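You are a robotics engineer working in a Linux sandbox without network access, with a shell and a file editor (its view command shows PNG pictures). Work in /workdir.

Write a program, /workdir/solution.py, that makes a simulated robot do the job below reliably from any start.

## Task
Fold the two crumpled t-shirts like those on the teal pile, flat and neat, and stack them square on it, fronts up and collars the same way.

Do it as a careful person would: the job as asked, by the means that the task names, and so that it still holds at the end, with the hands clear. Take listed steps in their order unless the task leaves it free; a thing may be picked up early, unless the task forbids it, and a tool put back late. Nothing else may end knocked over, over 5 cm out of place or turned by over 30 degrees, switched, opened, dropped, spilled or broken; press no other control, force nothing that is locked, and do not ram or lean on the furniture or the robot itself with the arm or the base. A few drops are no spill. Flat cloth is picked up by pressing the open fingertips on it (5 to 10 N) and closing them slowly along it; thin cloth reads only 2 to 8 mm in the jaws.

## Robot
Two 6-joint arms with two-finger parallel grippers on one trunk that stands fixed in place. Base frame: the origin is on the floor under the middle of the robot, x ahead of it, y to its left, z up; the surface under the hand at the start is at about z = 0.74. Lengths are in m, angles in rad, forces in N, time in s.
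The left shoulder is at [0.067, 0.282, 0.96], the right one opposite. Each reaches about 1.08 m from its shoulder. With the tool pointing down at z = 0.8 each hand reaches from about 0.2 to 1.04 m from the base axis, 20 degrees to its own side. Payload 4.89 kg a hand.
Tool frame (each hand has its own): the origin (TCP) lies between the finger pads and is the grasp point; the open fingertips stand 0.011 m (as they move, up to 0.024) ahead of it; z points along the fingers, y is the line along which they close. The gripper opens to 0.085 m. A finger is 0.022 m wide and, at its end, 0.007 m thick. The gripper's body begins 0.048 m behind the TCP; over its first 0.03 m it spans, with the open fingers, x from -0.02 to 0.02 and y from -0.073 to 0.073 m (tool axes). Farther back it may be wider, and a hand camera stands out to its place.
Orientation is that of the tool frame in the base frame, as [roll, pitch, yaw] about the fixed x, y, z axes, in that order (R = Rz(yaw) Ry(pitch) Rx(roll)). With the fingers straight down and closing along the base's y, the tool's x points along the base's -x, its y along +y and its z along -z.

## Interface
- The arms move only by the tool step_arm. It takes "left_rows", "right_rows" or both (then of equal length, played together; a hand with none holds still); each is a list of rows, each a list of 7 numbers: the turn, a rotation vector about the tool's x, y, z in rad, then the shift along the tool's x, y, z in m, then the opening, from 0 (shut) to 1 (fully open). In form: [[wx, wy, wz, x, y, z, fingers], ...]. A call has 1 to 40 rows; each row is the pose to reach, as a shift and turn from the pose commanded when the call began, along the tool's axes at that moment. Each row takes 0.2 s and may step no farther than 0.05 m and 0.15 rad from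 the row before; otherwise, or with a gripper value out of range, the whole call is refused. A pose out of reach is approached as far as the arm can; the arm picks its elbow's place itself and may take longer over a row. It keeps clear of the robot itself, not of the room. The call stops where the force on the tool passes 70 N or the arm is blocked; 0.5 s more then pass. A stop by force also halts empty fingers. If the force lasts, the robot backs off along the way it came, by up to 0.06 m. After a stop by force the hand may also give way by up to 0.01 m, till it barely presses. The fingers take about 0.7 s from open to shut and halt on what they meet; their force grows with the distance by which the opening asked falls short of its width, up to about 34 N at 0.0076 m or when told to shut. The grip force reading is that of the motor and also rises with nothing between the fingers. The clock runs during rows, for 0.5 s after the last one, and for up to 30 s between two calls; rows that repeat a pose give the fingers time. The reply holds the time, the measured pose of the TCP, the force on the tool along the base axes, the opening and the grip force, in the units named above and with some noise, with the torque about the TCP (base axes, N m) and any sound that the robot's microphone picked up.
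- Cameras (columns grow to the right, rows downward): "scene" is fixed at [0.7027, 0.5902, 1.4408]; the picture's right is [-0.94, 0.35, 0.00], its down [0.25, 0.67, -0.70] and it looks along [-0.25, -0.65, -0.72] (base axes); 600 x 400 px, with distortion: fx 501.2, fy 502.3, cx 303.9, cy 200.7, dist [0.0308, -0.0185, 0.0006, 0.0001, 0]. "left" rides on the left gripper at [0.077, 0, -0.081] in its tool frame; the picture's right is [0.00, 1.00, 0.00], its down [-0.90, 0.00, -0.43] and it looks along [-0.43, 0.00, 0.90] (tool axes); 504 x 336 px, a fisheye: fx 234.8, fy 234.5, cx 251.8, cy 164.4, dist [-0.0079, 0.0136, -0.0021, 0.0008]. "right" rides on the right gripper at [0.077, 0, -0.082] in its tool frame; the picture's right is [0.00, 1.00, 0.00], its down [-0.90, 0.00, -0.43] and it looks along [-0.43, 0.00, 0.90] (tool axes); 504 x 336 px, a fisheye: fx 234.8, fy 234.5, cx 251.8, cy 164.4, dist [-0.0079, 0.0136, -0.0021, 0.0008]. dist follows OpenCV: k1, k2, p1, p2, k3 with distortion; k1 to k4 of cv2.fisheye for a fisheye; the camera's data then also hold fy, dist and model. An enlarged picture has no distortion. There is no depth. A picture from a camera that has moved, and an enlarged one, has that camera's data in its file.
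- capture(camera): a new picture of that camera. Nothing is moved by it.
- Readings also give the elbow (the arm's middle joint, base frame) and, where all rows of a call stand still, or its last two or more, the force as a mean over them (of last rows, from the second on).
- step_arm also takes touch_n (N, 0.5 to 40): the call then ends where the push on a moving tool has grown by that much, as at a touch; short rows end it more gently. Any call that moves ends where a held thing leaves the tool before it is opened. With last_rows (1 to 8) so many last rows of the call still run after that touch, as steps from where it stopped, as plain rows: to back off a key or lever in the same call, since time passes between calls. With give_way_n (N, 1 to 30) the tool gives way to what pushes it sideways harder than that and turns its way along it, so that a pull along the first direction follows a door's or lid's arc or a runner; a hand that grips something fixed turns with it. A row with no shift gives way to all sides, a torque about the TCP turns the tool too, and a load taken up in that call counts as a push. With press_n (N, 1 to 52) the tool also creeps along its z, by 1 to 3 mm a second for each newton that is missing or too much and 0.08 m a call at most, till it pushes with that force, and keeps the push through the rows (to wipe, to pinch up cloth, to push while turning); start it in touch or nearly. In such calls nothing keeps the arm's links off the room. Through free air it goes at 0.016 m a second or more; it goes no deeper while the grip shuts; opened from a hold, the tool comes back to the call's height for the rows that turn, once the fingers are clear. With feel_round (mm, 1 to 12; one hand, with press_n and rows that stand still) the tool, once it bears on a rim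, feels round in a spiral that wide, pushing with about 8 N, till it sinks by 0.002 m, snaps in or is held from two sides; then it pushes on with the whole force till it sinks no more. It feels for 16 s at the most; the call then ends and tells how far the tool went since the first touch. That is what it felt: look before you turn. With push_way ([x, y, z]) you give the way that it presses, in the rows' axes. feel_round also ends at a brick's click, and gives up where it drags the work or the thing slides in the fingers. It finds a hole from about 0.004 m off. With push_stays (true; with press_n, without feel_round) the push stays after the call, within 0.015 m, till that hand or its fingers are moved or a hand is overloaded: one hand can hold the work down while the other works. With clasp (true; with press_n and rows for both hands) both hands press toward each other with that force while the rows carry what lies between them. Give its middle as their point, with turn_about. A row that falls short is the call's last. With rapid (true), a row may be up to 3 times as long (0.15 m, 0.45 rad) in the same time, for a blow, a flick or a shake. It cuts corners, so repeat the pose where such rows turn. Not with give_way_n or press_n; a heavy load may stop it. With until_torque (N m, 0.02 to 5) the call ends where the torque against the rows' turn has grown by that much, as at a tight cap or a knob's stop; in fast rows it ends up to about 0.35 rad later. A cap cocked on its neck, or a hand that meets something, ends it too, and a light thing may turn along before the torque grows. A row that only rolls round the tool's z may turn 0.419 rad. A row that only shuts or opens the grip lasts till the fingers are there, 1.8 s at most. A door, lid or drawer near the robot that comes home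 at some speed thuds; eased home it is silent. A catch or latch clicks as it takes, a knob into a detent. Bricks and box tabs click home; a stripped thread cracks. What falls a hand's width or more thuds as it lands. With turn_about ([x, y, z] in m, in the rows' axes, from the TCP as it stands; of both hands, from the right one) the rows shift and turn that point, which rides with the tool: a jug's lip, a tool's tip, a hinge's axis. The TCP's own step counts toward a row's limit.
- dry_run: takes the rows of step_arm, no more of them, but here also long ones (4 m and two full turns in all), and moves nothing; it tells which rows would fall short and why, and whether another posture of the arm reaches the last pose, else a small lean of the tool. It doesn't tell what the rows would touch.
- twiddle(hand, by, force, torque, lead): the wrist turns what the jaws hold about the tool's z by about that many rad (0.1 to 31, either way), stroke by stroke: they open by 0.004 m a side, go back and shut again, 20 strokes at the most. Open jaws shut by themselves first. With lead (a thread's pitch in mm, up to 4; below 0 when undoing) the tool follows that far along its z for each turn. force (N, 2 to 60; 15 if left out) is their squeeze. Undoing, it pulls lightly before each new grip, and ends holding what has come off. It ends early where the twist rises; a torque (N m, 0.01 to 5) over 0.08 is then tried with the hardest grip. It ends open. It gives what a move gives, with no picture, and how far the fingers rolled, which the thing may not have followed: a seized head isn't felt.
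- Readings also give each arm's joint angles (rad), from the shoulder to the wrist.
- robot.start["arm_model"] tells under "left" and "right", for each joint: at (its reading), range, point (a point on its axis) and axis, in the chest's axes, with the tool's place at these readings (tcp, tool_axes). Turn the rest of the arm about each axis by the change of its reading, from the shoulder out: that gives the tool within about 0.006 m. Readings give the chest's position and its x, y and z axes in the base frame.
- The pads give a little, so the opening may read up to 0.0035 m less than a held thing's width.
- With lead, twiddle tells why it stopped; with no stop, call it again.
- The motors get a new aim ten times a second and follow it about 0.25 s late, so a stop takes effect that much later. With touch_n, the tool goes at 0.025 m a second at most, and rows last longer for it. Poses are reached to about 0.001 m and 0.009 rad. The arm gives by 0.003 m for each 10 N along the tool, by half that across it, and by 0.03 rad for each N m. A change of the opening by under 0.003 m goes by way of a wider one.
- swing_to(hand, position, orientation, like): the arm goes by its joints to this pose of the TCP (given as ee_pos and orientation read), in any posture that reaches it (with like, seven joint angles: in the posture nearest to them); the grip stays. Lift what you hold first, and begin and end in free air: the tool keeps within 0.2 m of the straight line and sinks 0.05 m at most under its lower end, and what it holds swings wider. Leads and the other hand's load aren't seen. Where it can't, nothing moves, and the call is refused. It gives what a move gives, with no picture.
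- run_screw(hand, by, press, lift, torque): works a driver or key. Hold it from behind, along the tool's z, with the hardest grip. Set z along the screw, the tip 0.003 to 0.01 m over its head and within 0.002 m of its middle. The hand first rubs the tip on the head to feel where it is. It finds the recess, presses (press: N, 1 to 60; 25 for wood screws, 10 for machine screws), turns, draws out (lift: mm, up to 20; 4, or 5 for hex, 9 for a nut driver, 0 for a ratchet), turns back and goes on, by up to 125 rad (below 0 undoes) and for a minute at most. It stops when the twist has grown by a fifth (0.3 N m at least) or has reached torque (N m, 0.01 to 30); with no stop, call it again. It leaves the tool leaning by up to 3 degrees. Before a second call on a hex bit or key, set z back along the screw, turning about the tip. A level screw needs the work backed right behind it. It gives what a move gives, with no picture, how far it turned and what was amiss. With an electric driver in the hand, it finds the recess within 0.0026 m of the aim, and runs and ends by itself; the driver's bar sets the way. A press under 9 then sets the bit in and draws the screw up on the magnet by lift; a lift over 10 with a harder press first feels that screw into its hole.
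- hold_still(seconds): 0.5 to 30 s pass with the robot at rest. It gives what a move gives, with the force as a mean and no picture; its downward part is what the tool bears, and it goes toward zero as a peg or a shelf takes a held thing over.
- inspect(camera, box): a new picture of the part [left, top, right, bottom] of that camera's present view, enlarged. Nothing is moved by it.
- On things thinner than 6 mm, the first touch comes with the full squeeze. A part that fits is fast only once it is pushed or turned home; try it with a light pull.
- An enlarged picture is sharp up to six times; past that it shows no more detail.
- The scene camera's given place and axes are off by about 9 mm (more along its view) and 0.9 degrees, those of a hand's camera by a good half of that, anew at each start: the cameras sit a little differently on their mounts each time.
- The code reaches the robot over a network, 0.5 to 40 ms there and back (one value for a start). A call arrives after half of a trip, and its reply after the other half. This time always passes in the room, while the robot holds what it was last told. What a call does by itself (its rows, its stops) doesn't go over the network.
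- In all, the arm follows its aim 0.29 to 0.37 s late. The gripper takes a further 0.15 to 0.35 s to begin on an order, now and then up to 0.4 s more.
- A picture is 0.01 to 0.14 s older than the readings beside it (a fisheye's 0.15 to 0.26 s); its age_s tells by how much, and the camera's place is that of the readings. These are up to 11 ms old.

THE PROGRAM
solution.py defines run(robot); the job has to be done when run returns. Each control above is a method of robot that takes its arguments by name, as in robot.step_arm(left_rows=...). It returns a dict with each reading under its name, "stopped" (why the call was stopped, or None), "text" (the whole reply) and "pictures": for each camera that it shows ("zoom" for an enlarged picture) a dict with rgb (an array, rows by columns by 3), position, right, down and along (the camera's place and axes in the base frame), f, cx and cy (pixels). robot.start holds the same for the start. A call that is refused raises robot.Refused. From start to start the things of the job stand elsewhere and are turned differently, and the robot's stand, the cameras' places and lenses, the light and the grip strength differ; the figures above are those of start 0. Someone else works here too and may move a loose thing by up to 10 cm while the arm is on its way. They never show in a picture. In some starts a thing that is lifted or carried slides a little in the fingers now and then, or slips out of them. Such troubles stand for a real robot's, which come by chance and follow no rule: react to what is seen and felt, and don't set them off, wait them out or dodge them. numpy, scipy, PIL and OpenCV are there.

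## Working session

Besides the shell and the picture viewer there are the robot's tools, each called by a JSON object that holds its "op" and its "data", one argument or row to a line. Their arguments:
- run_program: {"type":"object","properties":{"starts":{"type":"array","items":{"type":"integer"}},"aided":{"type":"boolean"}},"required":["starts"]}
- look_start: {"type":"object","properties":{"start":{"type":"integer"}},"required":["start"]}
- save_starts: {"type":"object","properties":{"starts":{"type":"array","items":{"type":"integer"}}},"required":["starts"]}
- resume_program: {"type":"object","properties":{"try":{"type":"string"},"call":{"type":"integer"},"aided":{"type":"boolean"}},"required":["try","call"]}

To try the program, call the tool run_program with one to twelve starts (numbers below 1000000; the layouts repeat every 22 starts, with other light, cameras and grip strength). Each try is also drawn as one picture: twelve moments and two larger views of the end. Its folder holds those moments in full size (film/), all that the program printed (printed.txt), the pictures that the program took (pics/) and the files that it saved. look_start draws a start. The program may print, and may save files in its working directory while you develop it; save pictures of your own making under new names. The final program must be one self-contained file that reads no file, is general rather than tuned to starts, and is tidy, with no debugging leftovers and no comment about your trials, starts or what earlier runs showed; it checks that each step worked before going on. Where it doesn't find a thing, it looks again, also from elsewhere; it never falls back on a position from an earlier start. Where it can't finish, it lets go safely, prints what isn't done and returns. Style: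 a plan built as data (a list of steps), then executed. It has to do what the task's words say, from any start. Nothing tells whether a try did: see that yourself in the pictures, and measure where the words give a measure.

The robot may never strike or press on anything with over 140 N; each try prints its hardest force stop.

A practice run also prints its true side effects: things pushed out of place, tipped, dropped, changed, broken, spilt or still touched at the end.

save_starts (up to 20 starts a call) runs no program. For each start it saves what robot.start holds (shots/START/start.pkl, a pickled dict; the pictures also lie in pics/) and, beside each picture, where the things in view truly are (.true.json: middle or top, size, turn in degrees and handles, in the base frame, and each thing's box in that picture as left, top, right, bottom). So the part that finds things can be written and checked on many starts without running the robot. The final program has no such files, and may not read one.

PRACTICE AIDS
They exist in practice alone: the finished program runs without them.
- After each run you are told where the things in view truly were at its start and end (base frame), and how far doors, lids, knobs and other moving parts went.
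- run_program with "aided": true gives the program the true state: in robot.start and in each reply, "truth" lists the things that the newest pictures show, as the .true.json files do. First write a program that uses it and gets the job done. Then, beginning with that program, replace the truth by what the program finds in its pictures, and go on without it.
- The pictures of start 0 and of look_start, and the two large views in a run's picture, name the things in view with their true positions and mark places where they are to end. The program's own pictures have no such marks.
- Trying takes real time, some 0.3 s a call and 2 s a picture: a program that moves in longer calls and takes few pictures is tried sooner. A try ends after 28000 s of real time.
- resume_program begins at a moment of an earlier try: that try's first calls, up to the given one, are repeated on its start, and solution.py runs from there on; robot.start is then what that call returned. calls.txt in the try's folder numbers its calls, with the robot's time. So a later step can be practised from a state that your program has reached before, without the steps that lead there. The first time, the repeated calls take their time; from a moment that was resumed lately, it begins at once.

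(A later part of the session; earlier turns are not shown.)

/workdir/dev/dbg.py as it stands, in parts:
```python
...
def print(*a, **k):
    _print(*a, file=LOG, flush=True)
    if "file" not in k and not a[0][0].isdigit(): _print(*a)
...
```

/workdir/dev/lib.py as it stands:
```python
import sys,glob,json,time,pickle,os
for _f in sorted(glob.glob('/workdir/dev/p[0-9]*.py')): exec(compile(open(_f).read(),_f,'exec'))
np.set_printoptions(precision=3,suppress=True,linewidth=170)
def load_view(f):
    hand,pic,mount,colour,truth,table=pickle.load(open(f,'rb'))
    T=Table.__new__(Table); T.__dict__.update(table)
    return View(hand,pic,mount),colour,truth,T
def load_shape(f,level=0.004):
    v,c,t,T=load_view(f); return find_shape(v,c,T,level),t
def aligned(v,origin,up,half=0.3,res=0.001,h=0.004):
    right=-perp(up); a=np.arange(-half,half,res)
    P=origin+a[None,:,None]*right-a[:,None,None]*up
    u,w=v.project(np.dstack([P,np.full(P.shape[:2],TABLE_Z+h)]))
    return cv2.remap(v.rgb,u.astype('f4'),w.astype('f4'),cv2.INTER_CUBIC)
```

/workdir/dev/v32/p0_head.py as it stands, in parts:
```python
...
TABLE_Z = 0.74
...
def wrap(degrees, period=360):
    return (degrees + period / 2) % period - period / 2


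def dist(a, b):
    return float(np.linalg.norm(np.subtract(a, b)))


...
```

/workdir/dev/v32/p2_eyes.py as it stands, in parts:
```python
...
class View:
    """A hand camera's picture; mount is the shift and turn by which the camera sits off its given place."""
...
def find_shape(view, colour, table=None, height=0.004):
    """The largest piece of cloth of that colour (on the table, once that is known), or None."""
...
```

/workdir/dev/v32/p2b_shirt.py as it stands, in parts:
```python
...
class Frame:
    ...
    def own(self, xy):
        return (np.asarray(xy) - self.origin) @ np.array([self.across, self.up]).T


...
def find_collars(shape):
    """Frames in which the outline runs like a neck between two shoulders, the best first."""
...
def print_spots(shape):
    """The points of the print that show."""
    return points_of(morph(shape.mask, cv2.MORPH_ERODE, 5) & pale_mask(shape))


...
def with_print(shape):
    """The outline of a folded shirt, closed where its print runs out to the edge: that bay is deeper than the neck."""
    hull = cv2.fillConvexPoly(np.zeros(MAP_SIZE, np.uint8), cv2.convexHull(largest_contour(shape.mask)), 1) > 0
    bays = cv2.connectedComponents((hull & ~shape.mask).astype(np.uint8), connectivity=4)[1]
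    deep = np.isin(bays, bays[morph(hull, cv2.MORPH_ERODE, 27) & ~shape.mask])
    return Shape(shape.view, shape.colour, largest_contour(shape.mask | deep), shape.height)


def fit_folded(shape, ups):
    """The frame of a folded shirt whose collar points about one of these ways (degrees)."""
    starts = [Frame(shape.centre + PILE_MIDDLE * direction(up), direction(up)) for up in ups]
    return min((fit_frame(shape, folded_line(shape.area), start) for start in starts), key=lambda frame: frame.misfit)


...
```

```bash
cd /workdir; sed -n 1060,1422p solution.py
```

```text
        return
    if shirt.streak("ends"):
        yield from by_apex(shape, drawn)
    elif not shirt.streak("line"):
        yield from by_low_corners(shape, drawn)
    elif shirt.streak("line") >= 2 and dist(*shape.ends()) > 0.41:
        yield "ends", Lay(by_side([corner_pinch(*shape.tip(k * Y)) for k in (1, -1)]), 0.54, 0.36, -X, (-0.22, 0.19), 0)


def lay_way(pinches, body, face_up):
    """The way to draw so that the shirt lands on its front; body leads from the held edge into the cloth."""
    body_near = perp(unit(pinches["left"].xy - pinches["right"].xy)) @ body > 0
    return -X if body_near == face_up else X


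def by_shoulders(shape, frame):
    """A hold at the two shoulders, if both of them are there."""
    outs = [min(0.15, abs(frame.own(edge_along(shape, frame.world((0, -0.105)), k * frame.across))[0]) - 0.025)
            for k in (1, -1)]
    if min(outs) > 0.1:
        pinches = by_side([edge_pinch(edge_along(shape, frame.world((k * out, -0.105)), frame.up), -frame.up, 0.028)
                           for k, out in zip((1, -1), outs)])
        below = np.mean([frame.own(p.xy)[1] for p in pinches.values()])
        way = lay_way(pinches, -frame.up, front_up(shape, frame))
        yield "shoulders", Lay(pinches, sum(outs) + 0.05, LENGTH + 0.03 + below, way, (-0.22, LENGTH / 2 + below), 30)


def by_hem(shape, hem, face_up):
    """A hold at the hem, as near to its corners as there is cloth for the inner fingers."""
    points = [next((p for p in run[8:20] if shape.outside(p + 0.028 * hem.inward) < -0.006), run[20])
              for run in (hem.run, hem.run[::-1])]
    pinches = by_side([edge_pinch(point, hem.inward) for point in points])
    return Lay(pinches, 2 * HALF_WIDTH, LENGTH, lay_way(pinches, hem.inward, face_up), (-0.2, 0.2), 30)


def by_corners(shape, tips):
    """A hold at two corners of the outline: those of the hem or, if they are far apart, the two sleeves."""
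    pinches = by_side([corner_pinch(*tip) for tip in tips])
    way = lay_way(pinches, shape.centre - tips[0][0], front_up(shape))
    return "corners", Lay(pinches, 0.48, 0.36 if dist(tips[0][0], tips[1][0]) > 0.36 else LENGTH, way, (-0.2, 0.19), 0)


def by_apex(shape, drawn):
    """A shirt held by its ends lands as a triangle. Its apex is a sleeve, or the hem's corner if a side is straight."""
    apex = shape.tip(-drawn)
    ends = sorted((shape.tip(unit(k * Y + 0.3 * drawn)) for k in (1, -1)), key=lambda end: dist(end[0], apex[0]))
    short = polyline([apex[0], ends[0][0]])
    if dist(short[0], short[-1]) > 0.21 and np.abs(shape.outside(short)).max() < 0.018:
        yield by_corners(shape, (apex, ends[0]))
    if dist(ends[1][0], apex[0]) > 0.25:
        yield by_corners(shape, (apex, ends[1]))


def by_low_corners(shape, drawn):
    """A hold at the two corners that hung lowest."""
    tips = [shape.tip(unit(k * 0.6 * Y - drawn)) for k in (1, -1)]
    if shape.area > 0.075 and dist(tips[0][0], tips[1][0]) > 0.22:
        yield by_corners(shape, tips)


def draw_out(cell, shirt, shape, drawn):
    """Takes the shirt by one point and lays it down as a line.

    Held at the hem, a sleeve hangs lowest; held at that, the hem's far corner: these two are the ends to find."""
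    if (beyond_folded(cell.pile, shape.points) < 0).mean() > 0.15:
        return cell.lay_line(take_from_pile(cell, shape))
    offsets = shape.outline - shape.centre
    if drawn is not None and shirt.streak("line") % 3 != 1:
        worth = -offsets @ drawn
    elif drawn is not None and shirt.moves[-2] == "hem":
        worth = offsets @ drawn
    else:
        worth = np.abs(offsets[:, 0]) if shape.area > 0.045 else np.linalg.norm(offsets, axis=1)
    for point in shape.outline[np.argsort(-worth)][::3]:
        pinches = {handiest(point): corner_pinch(point, shape.inward(point))}
        if cell.can_pinch(pinches):
            return cell.lay_line(*cell.pinch(pinches))
    raise Setback("no edge of the shirt can be reached")


def take_from_pile(cell, shape):
    """Feels for the top of the shirt, well within its outline, and pinches it there; gives the hand."""
    shape = cell.look(shape.colour, 0.42, cell.top())
    xy = shape.innermost()
    hand = handiest(xy)
    cell.arms.move(cell.alone(hand, Aim(over(xy, cell.top() + 0.09), 0, 0, 0, 0.042)), step=BRISK)
    cell.arms.move({hand: Aim(over(xy, 0))}, step=SLOW, touch_n=2)
    cell.pinch({hand: corner_pinch(xy, X, 0, cell.arms.place(hand)[2] - TABLE_Z)})
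    return hand


# ---------------------------------------------------------------- folding

HOLD_WIDTH = 0.131  # between the hands, at the hem and at the fold


def expect_body(cell, shirt, folded):
    """The outline of the shirt, which has to lie flat with these sides folded in."""
    shape = cell.look(shirt.colour)
    halves = [side_fold(-0.75 * LENGTH, len(cell.stacked)) if side in folded else HALF_WIDTH for side in (1, -1)]
    shirt.frame = fit_frame(shape, np.vstack([polyline(both_sides(NECK)), body_line(*halves)]), shirt.frame)
    across, up = shirt.frame.own(shape.outline).T
    if shirt.frame.misfit > 0.008 or any(max(k * across - side_fold(up, len(cell.stacked))) > 0.022 for k in folded):
        raise Undone("the sides are not straight")
    return shape


def side_pinches(shape, frame, side):
    """At the sleeve and at the side, next to the hem. The hand of that side takes the farther place."""
    out = side * frame.across
    own = "left" if out[1] > 0 else "right"
    beside = np.abs(frame.own(shape.outline)[:, 1] + 0.122) < 0.016
    cuff = shape.outline[np.argmax(np.where(beside, shape.outline @ out, -np.inf))]
    hem = frame.own(edge_along(shape, frame.world((side * 0.125, -0.3)), -frame.up))[1]
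    edge = frame.world((frame.own(edge_along(shape, frame.world((0, -0.385)), out))[0], hem + 0.022))
    pinches = [edge_pinch(cuff - 0.006 * frame.up, -out, 0.03), edge_pinch(edge, -out, 0.024)]
    return dict(zip((OTHER[own], own), sorted(pinches, key=lambda pinch: pinch.xy[0])))


def fold_side(cell, shirt, side, folded):
    shape, frame = expect_body(cell, shirt, folded), shirt.frame
    top, low = frame.world([(side * side_fold(up, len(cell.stacked)), up) for up in (0, -LENGTH)])
    cell.fold(side_pinches(shape, frame, side), top, side * perp(unit(low - top)), dict.fromkeys(HANDS, 0), 0.018, 0.8)


def lower_corners(shape, frame):
    """Two places on the lower edge, as far apart as the hands hold it."""
    return [edge_along(shape, frame.world((k * 0.05, -0.12)), -frame.up) + k * (HOLD_WIDTH / 2 - 0.05) * frame.across
            for k in (1, -1)]


def fold_in_half(cell, shirt):
    """Lays the hem on the collar."""
    shape, frame = expect_body(cell, shirt, (1, -1)), shirt.frame
    cell.fold(by_side([edge_pinch(point, frame.up, 0.028, height=0.003) for point in lower_corners(shape, frame)]),
              frame.world((0, -FIRST_FOLD)), frame.up, SIDE_BY_SIDE, 0.026, 0.7)
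    cell.places[shirt.colour] = frame.world((0, -FIRST_FOLD / 2))


def expect_package(cell, shirt):
    """The outline of the shirt, which has to lie folded."""
    shape = cell.look(shirt.colour, 0.42, 0.014)
    start = Frame(shape.centre + 0.46 * FIRST_FOLD * shirt.frame.up, shirt.frame.up)
    half = side_fold(-FIRST_FOLD / 2, len(cell.stacked)) + 0.002
    shirt.frame = fit_frame(shape, body_line(half, half, 0.04, FIRST_FOLD), start)
    width, length = np.ptp(shirt.frame.own(shape.outline), axis=0)
    if shirt.frame.misfit > 0.007 or width > 2 * half + 0.04 or not 0.19 < length < 0.27:
        raise Undone("the folded shirt is not square")
    return shape


def turn_fold_away(cell, shirt):
    """Spins the folded shirt under the open fingertips till its fold points the way of the pile's collars."""
    arms = cell.arms
    shape = expect_package(cell, shirt)
    degrees = wrap(heading(-cell.pile.up) - heading(shirt.frame.up))
    if abs(degrees) < 25:
        return
    hand, spot = handiest(shape.centre), cell.middle - 0.03 * X
    yaw = arm_plane(hand, shape.centre)[0] - degrees / 2
    arms.move(cell.alone(hand, Aim(over(shape.centre, 0.11), yaw, 0, 0, 0.07)),
              {"step": SLOW, hand: Aim(over(shape.centre, 0.022))})
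    arms.move({hand: Aim(over(shape.centre, 0.004))}, step=SLOW, touch_n=2.5)
    level = arms.place(hand)[2] - TABLE_Z
    arms.move({"rows": 3, hand: Aim()}, {hand: Aim(over(spot, level), yaw + 1.05 * degrees)}, step=SLOW, hold=1,
              press_n=4)
    arms.move({"step": SLOW, hand: Aim(over(spot, 0.04))}, {hand: Aim(over(spot, 0.12))})
    shirt.frame, cell.places[shirt.colour] = Frame(spot, -cell.pile.up), spot


# ---------------------------------------------------------------- stacking

LANDING = 0.038  # they begin to lay the shirt down that far beyond the pile's collar
REACHING_ROLL = 30  # with their wrists drawn back by so many degrees
# Ways to lay it down, the neatest first: tilt and pitch, and how far from the right shoulder the pile has to be.
LAYINGS = ((20, 0, 0.51), (-10, 20, 0.465), (-20, 28, 0.0))


def lies_neat(shape, frame, slack):
    """Whether the shirt lies in that frame like those of the pile, with its print showing."""
    chest = np.rint(to_map(frame.world(grid((-0.07, 0.07), (-0.2, -0.07), PIXEL)))).astype(int)
    return pale_mask(shape)[chest[:, 1], chest[:, 0]].mean() > 0.22 / slack and frame.misfit < 0.01 * slack \
        and beyond_folded(frame, shape.outline).max() < 0.025 * slack


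def covers(shape, colour, height, slack):
    """Whether next to nothing of the shirt of that colour, at that height, shows beside this one."""
    under = shape.outside(points_of(shape.view.cloth(colour, height)))
    return np.count_nonzero((0.025 * slack < under) & (under < 0.15)) * PIXEL ** 2 < 0.0008 * slack


def find_pile(cell):
    """Sets the pile's frame by the shirt on top of it."""
    shape = with_print(cell.look(cell.top_colour(), 0.42, cell.top() - 0.006))
    if cell.stacked:
        frame = fit_folded(shape, [heading(cell.pile.up)])
        if not (lies_neat(shape, frame, 1.8) and covers(shape, "teal", PILE_HEIGHT, 1.5)):
            cell.stacked.pop()
            raise Undone(f"the {shape.colour} shirt on the pile has been disturbed")
        origin, below = frame.world(cell.stacked[-1][1])
        cell.pile = Frame(origin, origin - below)
    else:
        cell.pile = fit_pile(shape)


def slide_pile(cell, goal):
    """Pushes the pile sideways to that frame, with the open fingertips at the foot of its side."""
    arms, shift = cell.arms, cell.pile.own(goal.origin)[0]

    def beside(frame, gap, height=-0.005):
        xy = frame.world((-np.sign(shift) * (HALF_FOLDED + gap), -PILE_MIDDLE))
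        return Aim(over(xy, height), heading(frame.up) + 90, 12 * np.sign(shift), 0, JAWS)

    if abs(shift) < 0.012:
        return
    arms.move(cell.alone("right", beside(cell.pile, 0.05, 0.16)), {"step": SLOW, "right": beside(cell.pile, 0.05)})
    legs = [{"right": beside(cell.pile, 0.01)}, {"right": beside(goal, 0.01)}]
    for _ in range(5):
        if not arms.move(*legs, step=SLOW, touch_n=20):
            break
        legs = legs[-1:]
    cell.pile = Frame(goal.origin + arms.place("right")[:2] - beside(goal, 0.01).p[:2], goal.up)
    cell.places[cell.top_colour()] = cell.pile.world((0, -PILE_MIDDLE))
    arms.move({"right": beside(cell.pile, 0.05, 0.002)}, step=SLOW)
    arms.move({"right": beside(cell.pile, 0.05, 0.16)})


def left_pitch(cell):
    """The pitch with which the left hand reaches over the pile, or None if it does not."""
    far = over(cell.pile.world((HOLD_WIDTH / 2, LANDING)), cell.top() + FOLDED_LENGTH)
    yaw = SIDE_BY_SIDE["left"] + heading(cell.pile.up)
    pitch = level_pitch("left", far, yaw, REACHING_ROLL)
    return pitch if lean_needed("left", far, pointing_down(yaw, pitch, REACHING_ROLL)) < 10 else None


def bring_pile(cell, shirt):
    """Where the left hand does not reach over the pile, slides that up to the shirt for the time being."""
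    find_pile(cell)
    if left_pitch(cell) is None:
        cell.home = cell.home or cell.pile
        shift = cell.pile.own(cell.places[shirt.colour])[0] - 0.27
        slide_pile(cell, Frame(cell.pile.world((shift, 0)), cell.pile.up))
        find_pile(cell)
    if left_pitch(cell) is None:
        raise Setback("the left hand does not reach over the pile")


def return_pile(cell):
    if cell.home:
        slide_pile(cell, cell.home)
        find_pile(cell)
        if abs(cell.home.own(cell.pile.origin)[0]) > 0.02:
            raise Setback("the pile is not back in its place")
        cell.home = None


def stack(cell, shirt):
    """Lifts the shirt by its fold and lays it on the pile, collar first, so that it turns front up.

    The hands keep the pitch that they pinch with, for a twist of the fold lets the sides fall open."""
    shape, frame = expect_package(cell, shirt), shirt.frame
    pile, top, drop, away = cell.pile, cell.top(), FOLDED_LENGTH, -0.025 * cell.pile.up
    yaws = {h: SIDE_BY_SIDE[h] + heading(pile.up) for h in HANDS}

    def above(up, height, **angles):
        return abreast(HANDS, pile.world((0, LANDING + up)), pile.across, HOLD_WIDTH, top + height, **angles)

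    def route(tilt, pitch):
        """With the fingertips trailing by tilt in the end, and both wrists leant to the left by that pitch."""
        first, last = ({h: SIDE[h] * degrees for h in HANDS} for degrees in (REACHING_ROLL, tilt))
        pitches = {"left": max(pitch, left_pitch(cell)), "right": -pitch}
        return [{"step": 0.06, **above(0, drop + 0.05, yaw=yaws, pitch=pitches, roll=first)},
                {"rows": 4, "left": Aim()}, above(0, drop + 0.005), above(0.035 - drop, 0.045, roll=last),
                above(-0.01 - drop, 0.028, roll=last)]

    routes = [route(tilt, pitch) for tilt, pitch, least in LAYINGS if dist(pile.origin, ARM_BASE["right"]) > least]
    legs = cell.roomy(routes, 0.036, away)
    pinches = by_side([edge_pinch(point, frame.up, 0.028, 0.012, 0.005) for point in lower_corners(shape, frame)])
    held = cell.pinch(pinches, SIDE_BY_SIDE, {h: legs[0][h].angles[1] for h in HANDS})
    arc = [(0.9 * drop * (1 - np.cos(t)), 0.01 + drop * np.sin(t)) for t in np.radians([15, 30, 45, 60, 75])]
    cell.carry(*[abreast(HANDS, sum(held.values()) / 2 + up * frame.up, -frame.across, HOLD_WIDTH, height)
                 for up, height in arc + [(0.85 * drop, top + drop + 0.07)]], step=SLOW)
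    cell.carry(*legs[:2], step=SLOW)
    cell.places[shirt.colour] = pile.world((0, -PILE_MIDDLE))
    cell.carry(*legs[2:], step=0.03)
    cell.let_go(HANDS, 0.036, away)


def check_stack(cell, shirt):
    """The shirt has to lie folded, front up and square on the pile, and to cover what is under it.

    Where it juts out, a corner may hang down unseen. As the time runs short, the check gets less strict."""
    pile, slack = cell.pile, np.interp(cell.arms.reading["time"] / TIME_LIMIT, (0.45, 0.75), (1, 1.6))
    shape = with_print(cell.look(shirt.colour, 0.42, cell.top() + THICKNESS - 0.006))
    frame = fit_folded(shape, [heading(pile.up)])
    shift = dist(shape.centre, pile.world((0, -PILE_MIDDLE)))
    angle = wrap(heading(frame.up) - heading(pile.up))
    overhang = beyond_folded(pile, shape.outline).max()
    print(f"the {shirt.colour} shirt lies {1000 * shift:.0f} mm and {angle:.0f} degrees off the pile, "
          f"and juts out by {1000 * overhang:.0f} mm")
    if max(shift / 0.02, abs(angle) / 10, overhang / 0.017) > slack or not lies_neat(shape, frame, slack) \
            or not covers(shape, cell.top_colour(), cell.top(), slack):
        raise Undone("it does not lie neat and square on the pile")
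    cell.stacked.append((shirt.colour, frame.own(pile.world([(0, 0), (0, -FOLDED_LENGTH)]))))


def clear_up(cell):
    """Leaves the pile in its place, and the hands open and clear."""
    cell.empty_hands()
    if cell.home:
        slide_pile(cell, cell.home)
    cell.arms.move({h: cell.resting(h) for h in HANDS})


# ---------------------------------------------------------------- the plan

Step = namedtuple("Step", "name action arguments stage")  # stage: how many shirts were stacked before this one


def make_plan():
    first, second = Shirt(), Shirt()
    plan = [Step("find the pile and the shirts", look_around, (first, second), None),
            Step("put the second shirt aside", put_aside, (second,), 0)]
    for stage, (which, shirt) in enumerate((("first", first), ("second", second))):
        plan += [Step(f"lay the {which} shirt flat", flatten, (shirt,), stage),
                 Step(f"fold one side of the {which} shirt", fold_side, (shirt, 1, ()), stage),
                 Step(f"fold the other side of the {which} shirt", fold_side, (shirt, -1, (1,)), stage),
                 Step(f"fold the {which} shirt in half", fold_in_half, (shirt,), stage),
                 Step(f"turn the {which} shirt to suit the pile", turn_fold_away, (shirt,), stage),
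                 Step("have the pile within reach", bring_pile, (shirt,), stage),
                 Step(f"lay the {which} shirt on the pile", stack, (shirt,), stage),
                 Step(f"check the {which} shirt on the pile", check_stack, (shirt,), stage),
                 Step("have the pile in its place", return_pile, (), stage)]
    return plan


def execute(cell, plan):
    """Works through the plan, and gives the steps that are not done.

    A step is tried again after a setback; after three, or if the shirt has come undone, that shirt is begun anew."""
    index = failures = 0
    while index < len(plan) and failures < 20:
        step = plan[index]
        print(f"{cell.arms.reading['time']:.0f} s: {step.name}")
        try:
            step.action(cell, *step.arguments)
            index, failures = index + 1, 0
        except (Setback, cell.robot.Refused) as why:
            print(f"setback: {why}")
            failures += 1
            cell.empty_hands()
            if isinstance(why, Undone) or failures >= 3:
                index = next((i for i in range(index) if plan[i].stage == len(cell.stacked)), index)
            if cell.out_of_time():
                break
    return plan[index:]


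def run(robot):
    cell = Cell(robot)
    left_over = execute(cell, make_plan())
    clear_up(cell)
    print("not done: " + "; ".join(step.name for step in left_over) if left_over else "done")
```

```bash
cd /workdir; cat /tmp/w4.py; cat dev/fin.py; ls runs | tail -30; nproc; uptime
```

```text
exec(open('/workdir/dev/lib.py').read())
from PIL import Image
def load(f):
    j=json.load(open(f[:-4]+'.json')); j['rgb']=np.array(Image.open(f).convert('RGB')); j.setdefault('f',j.get('fx'))
    return View(f.split('_')[-1][:-4],j)
for d in sorted(glob.glob('/workdir/runs/03[01]*')):
    fs=[f for f in sorted(glob.glob(d+'/pics/*right.png'))][6:]; o=''
    for f in fs:
        v=load(f)
        if v.origin[2]-TABLE_Z>0.5 or v.origin[1]>-0.15: continue
        for col,h in (('orange',0.084),('green',0.06)):
            s=find_shape(v,col,None,h)
            if s and s.area>0.028 and dist(s.centre,v.origin[:2])<0.1:
                s=with_print(s); fr=fit_folded(s,[0]); m=[fr.misfit]
                for k in (0.94,0.88):
                    ol=(s.outline-s.centre)*(1,k)+s.centre
                    m.append(fit_folded(Shape(v,col,np.rint(to_map(ol)).astype(np.int32)[:,None],h),[0]).misfit)
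                u=s.outside(points_of(v.cloth('teal',PILE_HEIGHT))); u=u[u<0.15]
                o+=f' | {col[0]} '+'/'.join(f'{1000*x:.1f}' for x in m)+f' t{1000*u.max(initial=0):.0f}'; break
    print(d[18:],o)
# fin.py RUN [all scale]: pile views (or all looks) of tidy runs
exec(open('/workdir/dev/lib.py').read())
from PIL import Image, ImageDraw
def load(f):
    j=json.load(open(f[:-4]+'.json')); j['rgb']=np.array(Image.open(f).convert('RGB')); j.setdefault('f',j.get('fx'))
    return View(f.split('_')[-1][:-4],j)
rows=[]; ALL=len(sys.argv)>2
for d in sorted(glob.glob(f'/workdir/runs/{sys.argv[1]}*')):
    fs=[f for f in sorted(glob.glob(d+'/pics/*.png')) if 'scene' not in f and not f.split('/')[-1].startswith('000')][10:]; row=[]
    for f in fs:
        v=load(f); c=v.origin[:2]
        if ALL:
            sc=float(sys.argv[2]); im=aligned(v,c+(0.0,0),X,0.33,0.002/sc,0.004)
        else:
            h=v.origin[2]-TABLE_Z
            if h>0.5 or c[1]>-0.15: continue
            im=aligned(v,c,X,0.17,0.001,0.07)
        im=Image.fromarray(im); D=ImageDraw.Draw(im); t=d.split('start')[-1]+' '+f.split('/')[-1][:5]
        D.rectangle([0,0,6*len(t)+4,11],fill=0); D.text((2,0),t,fill=(255,255,0)); row.append(im)
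    per=2000//row[0].size[0]
    rows+=[row[i:i+per] for i in range(0,len(row),per)]
w,h=rows[0][0].size; W=Image.new('RGB',(w*max(map(len,rows)),h*len(rows)))
for j,r in enumerate(rows):
    for i,im in enumerate(r): W.paste(im,(i*w,j*h))
W.save('/workdir/m.png'); print(W.size)
028_start11
028_start20
028_start21
028_start6
028_start7
028_start8
029_start10
029_start13
029_start14
029_start18
029_start3
029_start5
030_start16
030_start19
030_start49
030_start53
030_start54
030_start58
031_start12
031_start15
031_start17
031_start46
031_start57
031_start69
032_start37
032_start38
032_start68
032_start75
032_start76
032_start91
2
 10:27:28 up 20:15,  0 users,  load average: 0.31, 0.11, 0.04
```

```bash
cd /workdir; for d in runs/03[012]*; do echo "$d $(stat -c %y $d/printed.txt | cut -c12-19) first $(stat -c %y $(ls -tr $d/pics/* | head -1) | cut -c12-19) last $(stat -c %y $(ls -t $d/pics/* | head -1) | cut -c12-19) $(tail -1 $d/calls.txt | cut -c1-40)"; done; ls runs/032_start37 runs/032_start37/film; cat runs/032_start37/printed.txt; cat runs/032_start91/printed.txt | tail -30
```

```text
runs/030_start16 05:45:03 first 00:00:00 last 00:00:00 190 400.0 s step_arm
runs/030_start19 05:55:08 first 00:00:00 last 00:00:00 256 547.3 s step_arm
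runs/030_start49 05:44:13 first 00:00:00 last 00:00:00 193 408.1 s step_arm
runs/030_start53 06:18:38 first 00:00:00 last 00:00:00 348 765.2 s step_arm
runs/030_start54 06:00:49 first 00:00:00 last 00:00:00 247 534.6 s step_arm
runs/030_start58 06:10:36 first 00:00:00 last 00:00:00 298 661.1 s step_arm
runs/031_start12 07:25:14 first 00:00:00 last 00:00:00 185 391.2 s step_arm
runs/031_start15 07:32:31 first 00:00:00 last 00:00:00 199 413.6 s step_arm
runs/031_start17 07:27:33 first 00:00:00 last 00:00:00 189 388.0 s step_arm
runs/031_start46 07:39:33 first 00:00:00 last 00:00:00 215 459.4 s step_arm
runs/031_start57 07:23:35 first 00:00:00 last 00:00:00 183 394.0 s step_arm
runs/031_start69 07:44:22 first 00:00:00 last 00:00:00 249 509.7 s step_arm
runs/032_start37 09:20:31 first 00:00:00 last 00:00:00 214 455.2 s step_arm
runs/032_start38 10:17:11 first 00:00:00 last 00:00:00 415 847.4 s step_arm
runs/032_start68 09:10:04 first 00:00:00 last 00:00:00 185 390.1 s step_arm
runs/032_start75 09:18:32 first 00:00:00 last 00:00:00 189 416.9 s step_arm
runs/032_start76 09:42:31 first 00:00:00 last 00:00:00 283 587.9 s step_arm
runs/032_start91 09:49:53 first 00:00:00 last 00:00:00 313 658.4 s step_arm
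runs/032_start37:
calls.txt
film
film.png
pics
printed.txt
solution.py

runs/032_start37/film:
00_0s.png
01_34s.png
02_54s.png
03_77s.png
04_105s.png
05_134s.png
06_157s.png
07_197s.png
08_252s.png
09_315s.png
10_371s.png
11_455s.png
0 s: find the pile and the shirts
9 s: put the second shirt aside
32 s: lay the first shirt flat
201 s: fold one side of the first shirt
212 s: fold the other side of the first shirt
226 s: fold the first shirt in half
240 s: turn the first shirt to suit the pile
242 s: have the pile within reach
244 s: lay the first shirt on the pile
265 s: check the first shirt on the pile
the green shirt lies 13 mm and -2 degrees off the pile, and juts out by 9 mm
268 s: have the pile in its place
268 s: lay the second shirt flat
374 s: fold one side of the second shirt
386 s: fold the other side of the second shirt
400 s: fold the second shirt in half
415 s: turn the second shirt to suit the pile
429 s: have the pile within reach
431 s: lay the second shirt on the pile
451 s: check the second shirt on the pile
the orange shirt lies 17 mm and -6 degrees off the pile, and juts out by 13 mm
454 s: have the pile in its place
done
185 s: fold one side of the first shirt
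196 s: fold the other side of the first shirt
208 s: fold the first shirt in half
222 s: turn the first shirt to suit the pile
235 s: have the pile within reach
238 s: lay the first shirt on the pile
257 s: check the first shirt on the pile
the green shirt lies 6 mm and -5 degrees off the pile, and juts out by 15 mm
260 s: have the pile in its place
260 s: lay the second shirt flat
384 s: fold one side of the second shirt
396 s: fold the other side of the second shirt
409 s: fold the second shirt in half
423 s: turn the second shirt to suit the pile
437 s: have the pile within reach
439 s: lay the second shirt on the pile
460 s: check the second shirt on the pile
the orange shirt lies 13 mm and 0 degrees off the pile, and juts out by 17 mm
setback: it does not lie neat and square on the pile
463 s: lay the second shirt flat
581 s: fold one side of the second shirt
591 s: fold the other side of the second shirt
604 s: fold the second shirt in half
618 s: turn the second shirt to suit the pile
632 s: have the pile within reach
634 s: lay the second shirt on the pile
654 s: check the second shirt on the pile
the orange shirt lies 10 mm and -7 degrees off the pile, and juts out by 16 mm
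657 s: have the pile in its place
done
```

```bash
cd /workdir; cat > /tmp/w5.py <<'E'
exec(open('/workdir/dev/lib.py').read())
from PIL import Image
def load(f):
    j=json.load(open(f[:-4]+'.json')); j['rgb']=np.array(Image.open(f).convert('RGB')); j.setdefault('f',j.get('fx'))
    return View(f.split('_')[-1][:-4],j)
for d in sorted(glob.glob('/workdir/runs/028*')+glob.glob('/workdir/runs/03[012]*')):
    fs=[f for f in sorted(glob.glob(d+'/pics/*right.png'))][6:]; o=''
    for f in fs:
        v=load(f)
        if v.origin[2]-TABLE_Z>0.5 or v.origin[1]>-0.15: continue
        for col,h in (('orange',0.084),('green',0.06),('teal',0.036)):
            s=find_shape(v,col,None,h)
            if s and s.area>0.028 and dist(s.centre,v.origin[:2])<0.1:
                s=with_print(s); fr=fit_folded(s,[0])
                sp=fr.own(print_spots(s)); ol=fr.own(s.outline)
                if len(sp)<50: o+=f'\n   {f[-13:-10]} {col[0]} noprint'; break
                sp=sp[(sp[:,1]<-0.05)]
                (c,(w,l),a)=cv2.minAreaRect((sp*1000).astype(np.float32))
                a=wrap(a,90)
                cols=[q for q in find_collars(s) if q.up@fr.up>0.8]
                wd=lambda u0,u1: np.ptp(ol[(ol[:,1]<u0)&(ol[:,1]>u1),0])
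                o+=f'\n   {f[-13:-10]} {col[0]} mis {1000*fr.misfit:.1f} print c {c[0]:5.0f} {c[1]:5.0f} a {a:4.0f}  wtop {1000*wd(0,-0.09):.0f} wlow {1000*wd(-0.15,-0.25):.0f} len {1000*np.ptp(ol[:,1]):.0f} area {1e4*s.area:.0f}'; break
    print(d[14:],o)
E
time python3 /tmp/w5.py
```

```text
028_start11 
   098 t mis 2.7 print c     1  -152 a    2  wtop 177 wlow 173 len 216 area 356
   111 g mis 4.1 print c     8  -141 a   -3  wtop 194 wlow 184 len 222 area 394
   186 g mis 4.2 print c     9  -142 a    1  wtop 196 wlow 184 len 220 area 394
   199 o mis 5.9 print c    -7  -139 a   -4  wtop 193 wlow 181 len 215 area 370
028_start20 
   106 t mis 2.2 print c     1  -152 a   -0  wtop 179 wlow 175 len 217 area 366
   119 g mis 5.8 print c     3  -147 a   -4  wtop 201 wlow 177 len 219 area 380
   204 g mis 5.9 print c     2  -147 a   -2  wtop 202 wlow 177 len 218 area 382
   217 o mis 6.1 print c    -3  -138 a   -1  wtop 197 wlow 180 len 218 area 377
028_start21 
   107 t mis 2.8 print c     2  -153 a    1  wtop 176 wlow 173 len 214 area 355
   121 g mis 5.5 print c    14  -138 a   -3  wtop 201 wlow 181 len 224 area 389
   204 g mis 5.5 print c    14  -137 a   -3  wtop 200 wlow 181 len 224 area 387
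   218 o mis 5.4 print c   -16  -133 a    3  wtop 196 wlow 192 len 211 area 381
028_start6 
   157 t mis 2.2 print c    -0  -153 a    1  wtop 180 wlow 175 len 219 area 367
   169 g mis 6.7 print c    -5  -151 a    1  wtop 206 wlow 180 len 224 area 398
   248 g mis 6.7 print c    -5  -153 a    2  wtop 207 wlow 180 len 224 area 398
   260 o mis 5.3 print c    -0  -151 a    2  wtop 198 wlow 182 len 216 area 391
028_start7 
   292 t mis 3.0 print c     1  -152 a    1  wtop 177 wlow 171 len 212 area 350
   303 g mis 8.1 print c    -2  -144 a   -5  wtop 206 wlow 193 len 214 area 399
   389 g mis 8.3 print c    -2  -145 a   -6  wtop 206 wlow 193 len 215 area 401
   401 o mis 4.1 print c    -0  -137 a   -1  wtop 190 wlow 172 len 211 area 363
028_start8 
   108 t mis 2.7 print c     0  -153 a   -1  wtop 178 wlow 174 len 215 area 359
   123 g mis 7.0 print c    -7  -138 a   -3  wtop 206 wlow 187 len 223 area 397
   193 g mis 7.1 print c    -9  -139 a   -2  wtop 208 wlow 186 len 222 area 399
   206 o mis 13.1 print c    -2  -116 a    6  wtop 190 wlow 181 len 194 area 313
   210 o mis 11.5 print c     1  -122 a   -6  wtop 186 wlow 179 len 197 area 321
   307 g mis 6.4 print c    -9  -140 a   -2  wtop 205 wlow 184 len 225 area 401
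   321 o mis 6.0 print c    -9  -134 a    0  wtop 200 wlow 182 len 211 area 377
030_start16 
   108 t mis 2.5 print c     1  -154 a    1  wtop 178 wlow 175 len 218 area 362
   122 g mis 5.7 print c    11  -135 a   -6  wtop 197 wlow 180 len 220 area 386
   215 g mis 5.6 print c    11  -135 a   -6  wtop 197 wlow 180 len 221 area 386
   227 o mis 7.8 print c     0  -135 a    2  wtop 206 wlow 178 len 207 area 381
030_start19 
   196 g mis 7.1 print c    -4  -147 a    3  wtop 199 wlow 178 len 211 area 365
   286 g mis 7.1 print c    -4  -147 a    2  wtop 202 wlow 176 len 209 area 368
   298 o mis 6.5 print c    -5  -149 a   -2  wtop 187 wlow 170 len 212 area 345
030_start49 
   127 t mis 2.0 print c     0  -153 a   -1  wtop 180 wlow 177 len 219 area 373
   139 g mis 4.9 print c    -1  -143 a    2  wtop 191 wlow 171 len 222 area 381
   218 g mis 4.9 print c    -1  -143 a    2  wtop 191 wlow 172 len 223 area 382
   230 o mis 4.0 print c    -1  -140 a    4  wtop 192 wlow 178 len 222 area 383
030_start53 
   107 t mis 2.1 print c     1  -152 a    2  wtop 181 wlow 175 len 220 area 369
   114 t mis 2.6 print c     2  -152 a    2  wtop 179 wlow 172 len 218 area 363
   127 g mis 10.2 print c     6  -155 a    2  wtop 215 wlow 190 len 230 area 408
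   138 g mis 9.9 print c     7  -155 a    4  wtop 215 wlow 192 len 228 area 408
   198 t mis 2.4 print c     2  -153 a    0  wtop 180 wlow 172 len 218 area 366
   205 t mis 2.5 print c     2  -152 a    2  wtop 179 wlow 172 len 219 area 364
   217 g mis 4.8 print c    -3  -140 a   -1  wtop 194 wlow 174 len 228 area 382
   224 g mis 5.1 print c    -2  -141 a   -2  wtop 196 wlow 172 len 226 area 384
   366 g mis 5.1 print c    -3  -142 a   -2  wtop 196 wlow 174 len 226 area 384
   373 g mis 4.6 print c    -3  -140 a   -1  wtop 193 wlow 174 len 228 area 382
   385 o mis 6.9 print c    -4  -146 a   -0  wtop 204 wlow 180 len 225 area 389
   394 o mis 6.8 print c    -4  -148 a   -1  wtop 206 wlow 181 len 224 area 391
030_start54 
   127 t mis 2.1 print c     1  -153 a    1  wtop 181 wlow 175 len 218 area 370
   140 g mis 4.2 print c     2  -148 a   -0  wtop 192 wlow 170 len 214 area 366
   277 g mis 4.2 print c     2  -147 a    0  wtop 192 wlow 170 len 214 area 366
   288 o mis 5.1 print c     4  -135 a   -1  wtop 198 wlow 186 len 210 area 375
030_start58 
   127 t mis 3.0 print c     0  -152 a   -1  wtop 176 wlow 172 len 213 area 352
   134 t mis 3.2 print c     2  -152 a    3  wtop 176 wlow 168 len 212 area 344
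   147 g mis 4.3 print c    -7  -149 a    4  wtop 173 wlow 156 len 213 area 330
   154 g mis 4.7 print c    -7  -148 a    0  wtop 172 wlow 156 len 212 area 330
   317 g mis 4.6 print c    -7  -148 a    0  wtop 174 wlow 156 len 212 area 331
   324 g mis 4.7 print c    -6  -149 a    1  wtop 174 wlow 155 len 212 area 328
   335 o mis 5.9 print c   -11  -140 a    2  wtop 193 wlow 168 len 211 area 353
   343 o mis 5.9 print c   -10  -142 a    7  wtop 192 wlow 168 len 209 area 356
031_start12 
   120 t mis 2.2 print c     1  -153 a   -0  wtop 180 wlow 175 len 218 area 367
   134 g mis 4.1 print c     1  -135 a    3  wtop 193 wlow 173 len 226 area 385
   207 g mis 4.2 print c     1  -136 a    1  wtop 193 wlow 174 len 226 area 387
   221 o mis 7.3 print c   -14  -136 a   -1  wtop 200 wlow 184 len 217 area 381
031_start15 
   108 t mis 3.4 print c     1  -152 a    1  wtop 174 wlow 171 len 210 area 345
   121 g mis 5.6 print c     2  -149 a   -1  wtop 193 wlow 170 len 212 area 361
   224 g mis 5.7 print c     2  -149 a   -1  wtop 191 wlow 172 len 211 area 359
   236 o mis 5.3 print c     4  -140 a    1  wtop 180 wlow 164 len 209 area 342
031_start17 
   107 t mis 2.8 print c    -0  -153 a   -1  wtop 176 wlow 171 len 215 area 354
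   120 g mis 4.0 print c    -3  -137 a   -2  wtop 192 wlow 175 len 215 area 366
   213 g mis 3.9 print c    -3  -138 a   -1  wtop 193 wlow 175 len 215 area 367
   225 o mis 4.8 print c    -7  -137 a   -6  wtop 188 wlow 170 len 216 area 362
031_start46 
   137 t mis 2.7 print c     0  -152 a   -1  wtop 177 wlow 173 len 216 area 358
   150 g mis 5.0 print c   -19  -132 a    1  wtop 188 wlow 168 len 218 area 366
   241 g mis 5.0 print c   -18  -133 a    0  wtop 188 wlow 168 len 218 area 367
   253 o mis 10.1 print c    -9  -133 a    1  wtop 206 wlow 185 len 206 area 376
031_start57 
   123 t mis 2.8 print c     1  -152 a    2  wtop 176 wlow 172 len 216 area 357
   135 g mis 3.7 print c    -0  -149 a    0  wtop 178 wlow 166 len 216 area 352
   207 g mis 3.8 print c    -0  -149 a    0  wtop 178 wlow 166 len 216 area 353
   219 o mis 5.4 print c     1  -141 a    0  wtop 190 wlow 172 len 214 area 358
031_start69 
   098 t mis 3.1 print c     1  -153 a   -0  wtop 175 wlow 171 len 212 area 348
   111 g mis 9.3 print c    16  -139 a    2  wtop 216 wlow 198 len 214 area 386
   118 g mis 9.3 print c    16  -139 a    1  wtop 216 wlow 197 len 213 area 386
   193 t mis 3.1 print c     1  -153 a   -0  wtop 176 wlow 171 len 212 area 348
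   205 g mis 5.3 print c    -1  -144 a    1  wtop 190 wlow 166 len 219 area 356
   276 g mis 5.2 print c     0  -144 a    1  wtop 189 wlow 166 len 220 area 357
   290 o mis 7.7 print c    -4  -132 a   -2  wtop 208 wlow 184 len 213 area 372
032_start37 
   146 t mis 3.7 print c     2  -152 a    1  wtop 172 wlow 169 len 210 area 340
   160 g mis 5.7 print c     2  -147 a    0  wtop 182 wlow 154 len 211 area 326
   241 g mis 5.7 print c     0  -146 a   -1  wtop 182 wlow 154 len 210 area 325
   253 o mis 8.5 print c   -15  -136 a   -0  wtop 196 wlow 166 len 209 area 348
032_start38 
   098 t mis 2.2 print c     0  -153 a   -0  wtop 183 wlow 177 len 222 area 379
   112 g mis 5.7 print c    12  -146 a   -5  wtop 203 wlow 180 len 227 area 396
   119 g mis 5.7 print c    11  -148 a   -2  wtop 203 wlow 182 len 228 area 396
   212 t mis 2.2 print c     1  -152 a    2  wtop 183 wlow 178 len 222 area 378
   225 g mis 11.6 print c   -12  -139 a   -5  wtop 220 wlow 182 len 226 area 414
   231 g mis 11.7 print c   -13  -139 a   -6  wtop 220 wlow 181 len 227 area 416
   289 t mis 2.2 print c     0  -153 a   -0  wtop 183 wlow 178 len 223 area 379
   302 g mis 8.1 print c     3  -141 a   -2  wtop 210 wlow 177 len 227 area 405
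   308 g mis 8.1 print c     4  -142 a   -3  wtop 209 wlow 175 len 228 area 406
   365 t mis 2.2 print c     0  -153 a   -0  wtop 185 wlow 179 len 222 area 379
   377 g mis 3.2 print c    -6  -133 a   -3  wtop 187 wlow 179 len 221 area 385
   454 g mis 3.1 print c    -6  -134 a   -2  wtop 187 wlow 179 len 221 area 384
   466 o mis 6.2 print c    -7  -156 a    4  wtop 194 wlow 171 len 221 area 372
032_start68 
   097 t mis 3.5 print c     0  -152 a    2  wtop 175 wlow 170 len 210 area 345
   110 g mis 4.0 print c     6  -141 a    2  wtop 184 wlow 168 len 216 area 356
   208 g mis 4.1 print c     6  -142 a    2  wtop 184 wlow 167 len 215 area 357
   220 o mis 6.0 print c     3  -141 a   -0  wtop 168 wlow 154 len 209 area 316
032_start75 
   107 t mis 2.7 print c     1  -153 a    1  wtop 178 wlow 173 len 216 area 357
   114 t mis 2.9 print c     1  -152 a    3  wtop 177 wlow 169 len 216 area 353
   127 g mis 5.4 print c     1  -155 a    2  wtop 193 wlow 164 len 219 area 364
   134 g mis 5.1 print c     2  -154 a    8  wtop 194 wlow 168 len 218 area 368
   198 g mis 5.3 print c     2  -156 a    3  wtop 194 wlow 168 len 218 area 366
   205 g mis 5.3 print c     1  -154 a    6  wtop 193 wlow 164 len 218 area 363
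   217 o mis 5.4 print c    12  -153 a    7  wtop 167 wlow 153 len 213 area 318
   224 o mis 5.1 print c    12  -154 a    4  wtop 166 wlow 153 len 213 area 319
032_start76 
   107 t mis 2.8 print c     2  -152 a    2  wtop 177 wlow 173 len 214 area 355
   120 g mis 7.5 print c     1  -140 a    0  wtop 207 wlow 173 len 220 area 378
   127 g mis 7.4 print c     1  -141 a    0  wtop 207 wlow 173 len 220 area 378
   237 t mis 2.8 print c     1  -152 a    2  wtop 177 wlow 172 len 216 area 355
   249 g mis 5.3 print c   -10  -151 a   -3  wtop 182 wlow 161 len 211 area 335
   315 g mis 5.3 print c    -9  -150 a   -3  wtop 180 wlow 161 len 212 area 335
   326 o mis 7.5 print c    -8  -143 a   -2  wtop 175 wlow 152 len 208 area 308
032_start91 
   146 t mis 2.9 print c     1  -153 a    1  wtop 175 wlow 171 len 214 area 349
   158 g mis 5.0 print c   -11  -134 a   -7  wtop 184 wlow 159 len 222 area 346
   249 g mis 5.1 print c   -10  -134 a   -6  wtop 184 wlow 160 len 223 area 350
   261 o mis 10.5 print c   -15  -127 a  -10  wtop 191 wlow 163 len 216 area 327
   265 o mis 10.4 print c   -17  -132 a    7  wtop 193 wlow 163 len 209 area 330
   347 g mis 4.9 print c   -11  -136 a   -4  wtop 182 wlow 161 len 226 area 350
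   359 o mis 8.8 print c   -23  -138 a    2  wtop 193 wlow 165 len 205 area 338
real	1m4.012s
user	1m8.506s
sys	0m3.574s
```

```bash
cd /workdir; grep -n "0.01 \* slack" dev/p4_steps.py; sed -i 's/frame.misfit < 0.01 \* slack/frame.misfit < 0.008 * slack/' dev/p4_steps.py; dev/build.sh; diff solution.py dev/v32/solution.py; python3 -m py_compile solution.py && echo ok; awk 'length>120' solution.py | wc -l; mkdir -p dev/v33; cp dev/p*.py solution.py dev/v33/; md5sum solution.py; ls runs | cut -c1-3 | uniq -c | tr '\n' ' '; echo; for b in $(ls runs | cut -c1-3 | uniq -c | awk '$1>6{print $2}'); do for d in runs/${b}*; do echo "$d $(stat -c %y $d/printed.txt | cut -c12-19) $(stat -c %w $d | cut -c12-19) $(tail -1 $d/calls.txt | cut -c1-20)"; done; done
```

```text
272:    return pale_mask(shape)[chest[:, 1], chest[:, 0]].mean() > 0.22 / slack and frame.misfit < 0.01 * slack \
1241c1241
<     return pale_mask(shape)[chest[:, 1], chest[:, 0]].mean() > 0.22 / slack and frame.misfit < 0.008 * slack \
---
>     return pale_mask(shape)[chest[:, 1], chest[:, 0]].mean() > 0.22 / slack and frame.misfit < 0.01 * slack \
ok
0
868a536bf1c954d03767c7a99c458c27  solution.py
      1 002       1 003       3 004       8 005       6 006       6 007       6 008       1 009       1 010       1 011       1 012       6 013       6 014       4 015       4 016       6 017       6 018       3 019       6 020       1 021       1 022       1 023       6 024       6 025       2 026       6 027       6 028       6 029       6 030       6 031       6 032 
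runs/005_start0 14:43:42 14:43:16 15 9.3 s capture
runs/005_start10 14:44:18 14:43:55 15 8.6 s capture
runs/005_start13 14:43:42 14:43:16 15 10.6 s capture
runs/005_start14 14:43:42 14:43:16 15 8.7 s capture
runs/005_start18 14:43:42 14:43:17 15 9.0 s capture
runs/005_start3 14:44:19 14:43:56 15 9.1 s capture
runs/005_start5 14:43:42 14:43:15 15 9.1 s capture
runs/005_start9 14:43:42 14:43:16 15 8.8 s capture
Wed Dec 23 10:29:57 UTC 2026
```

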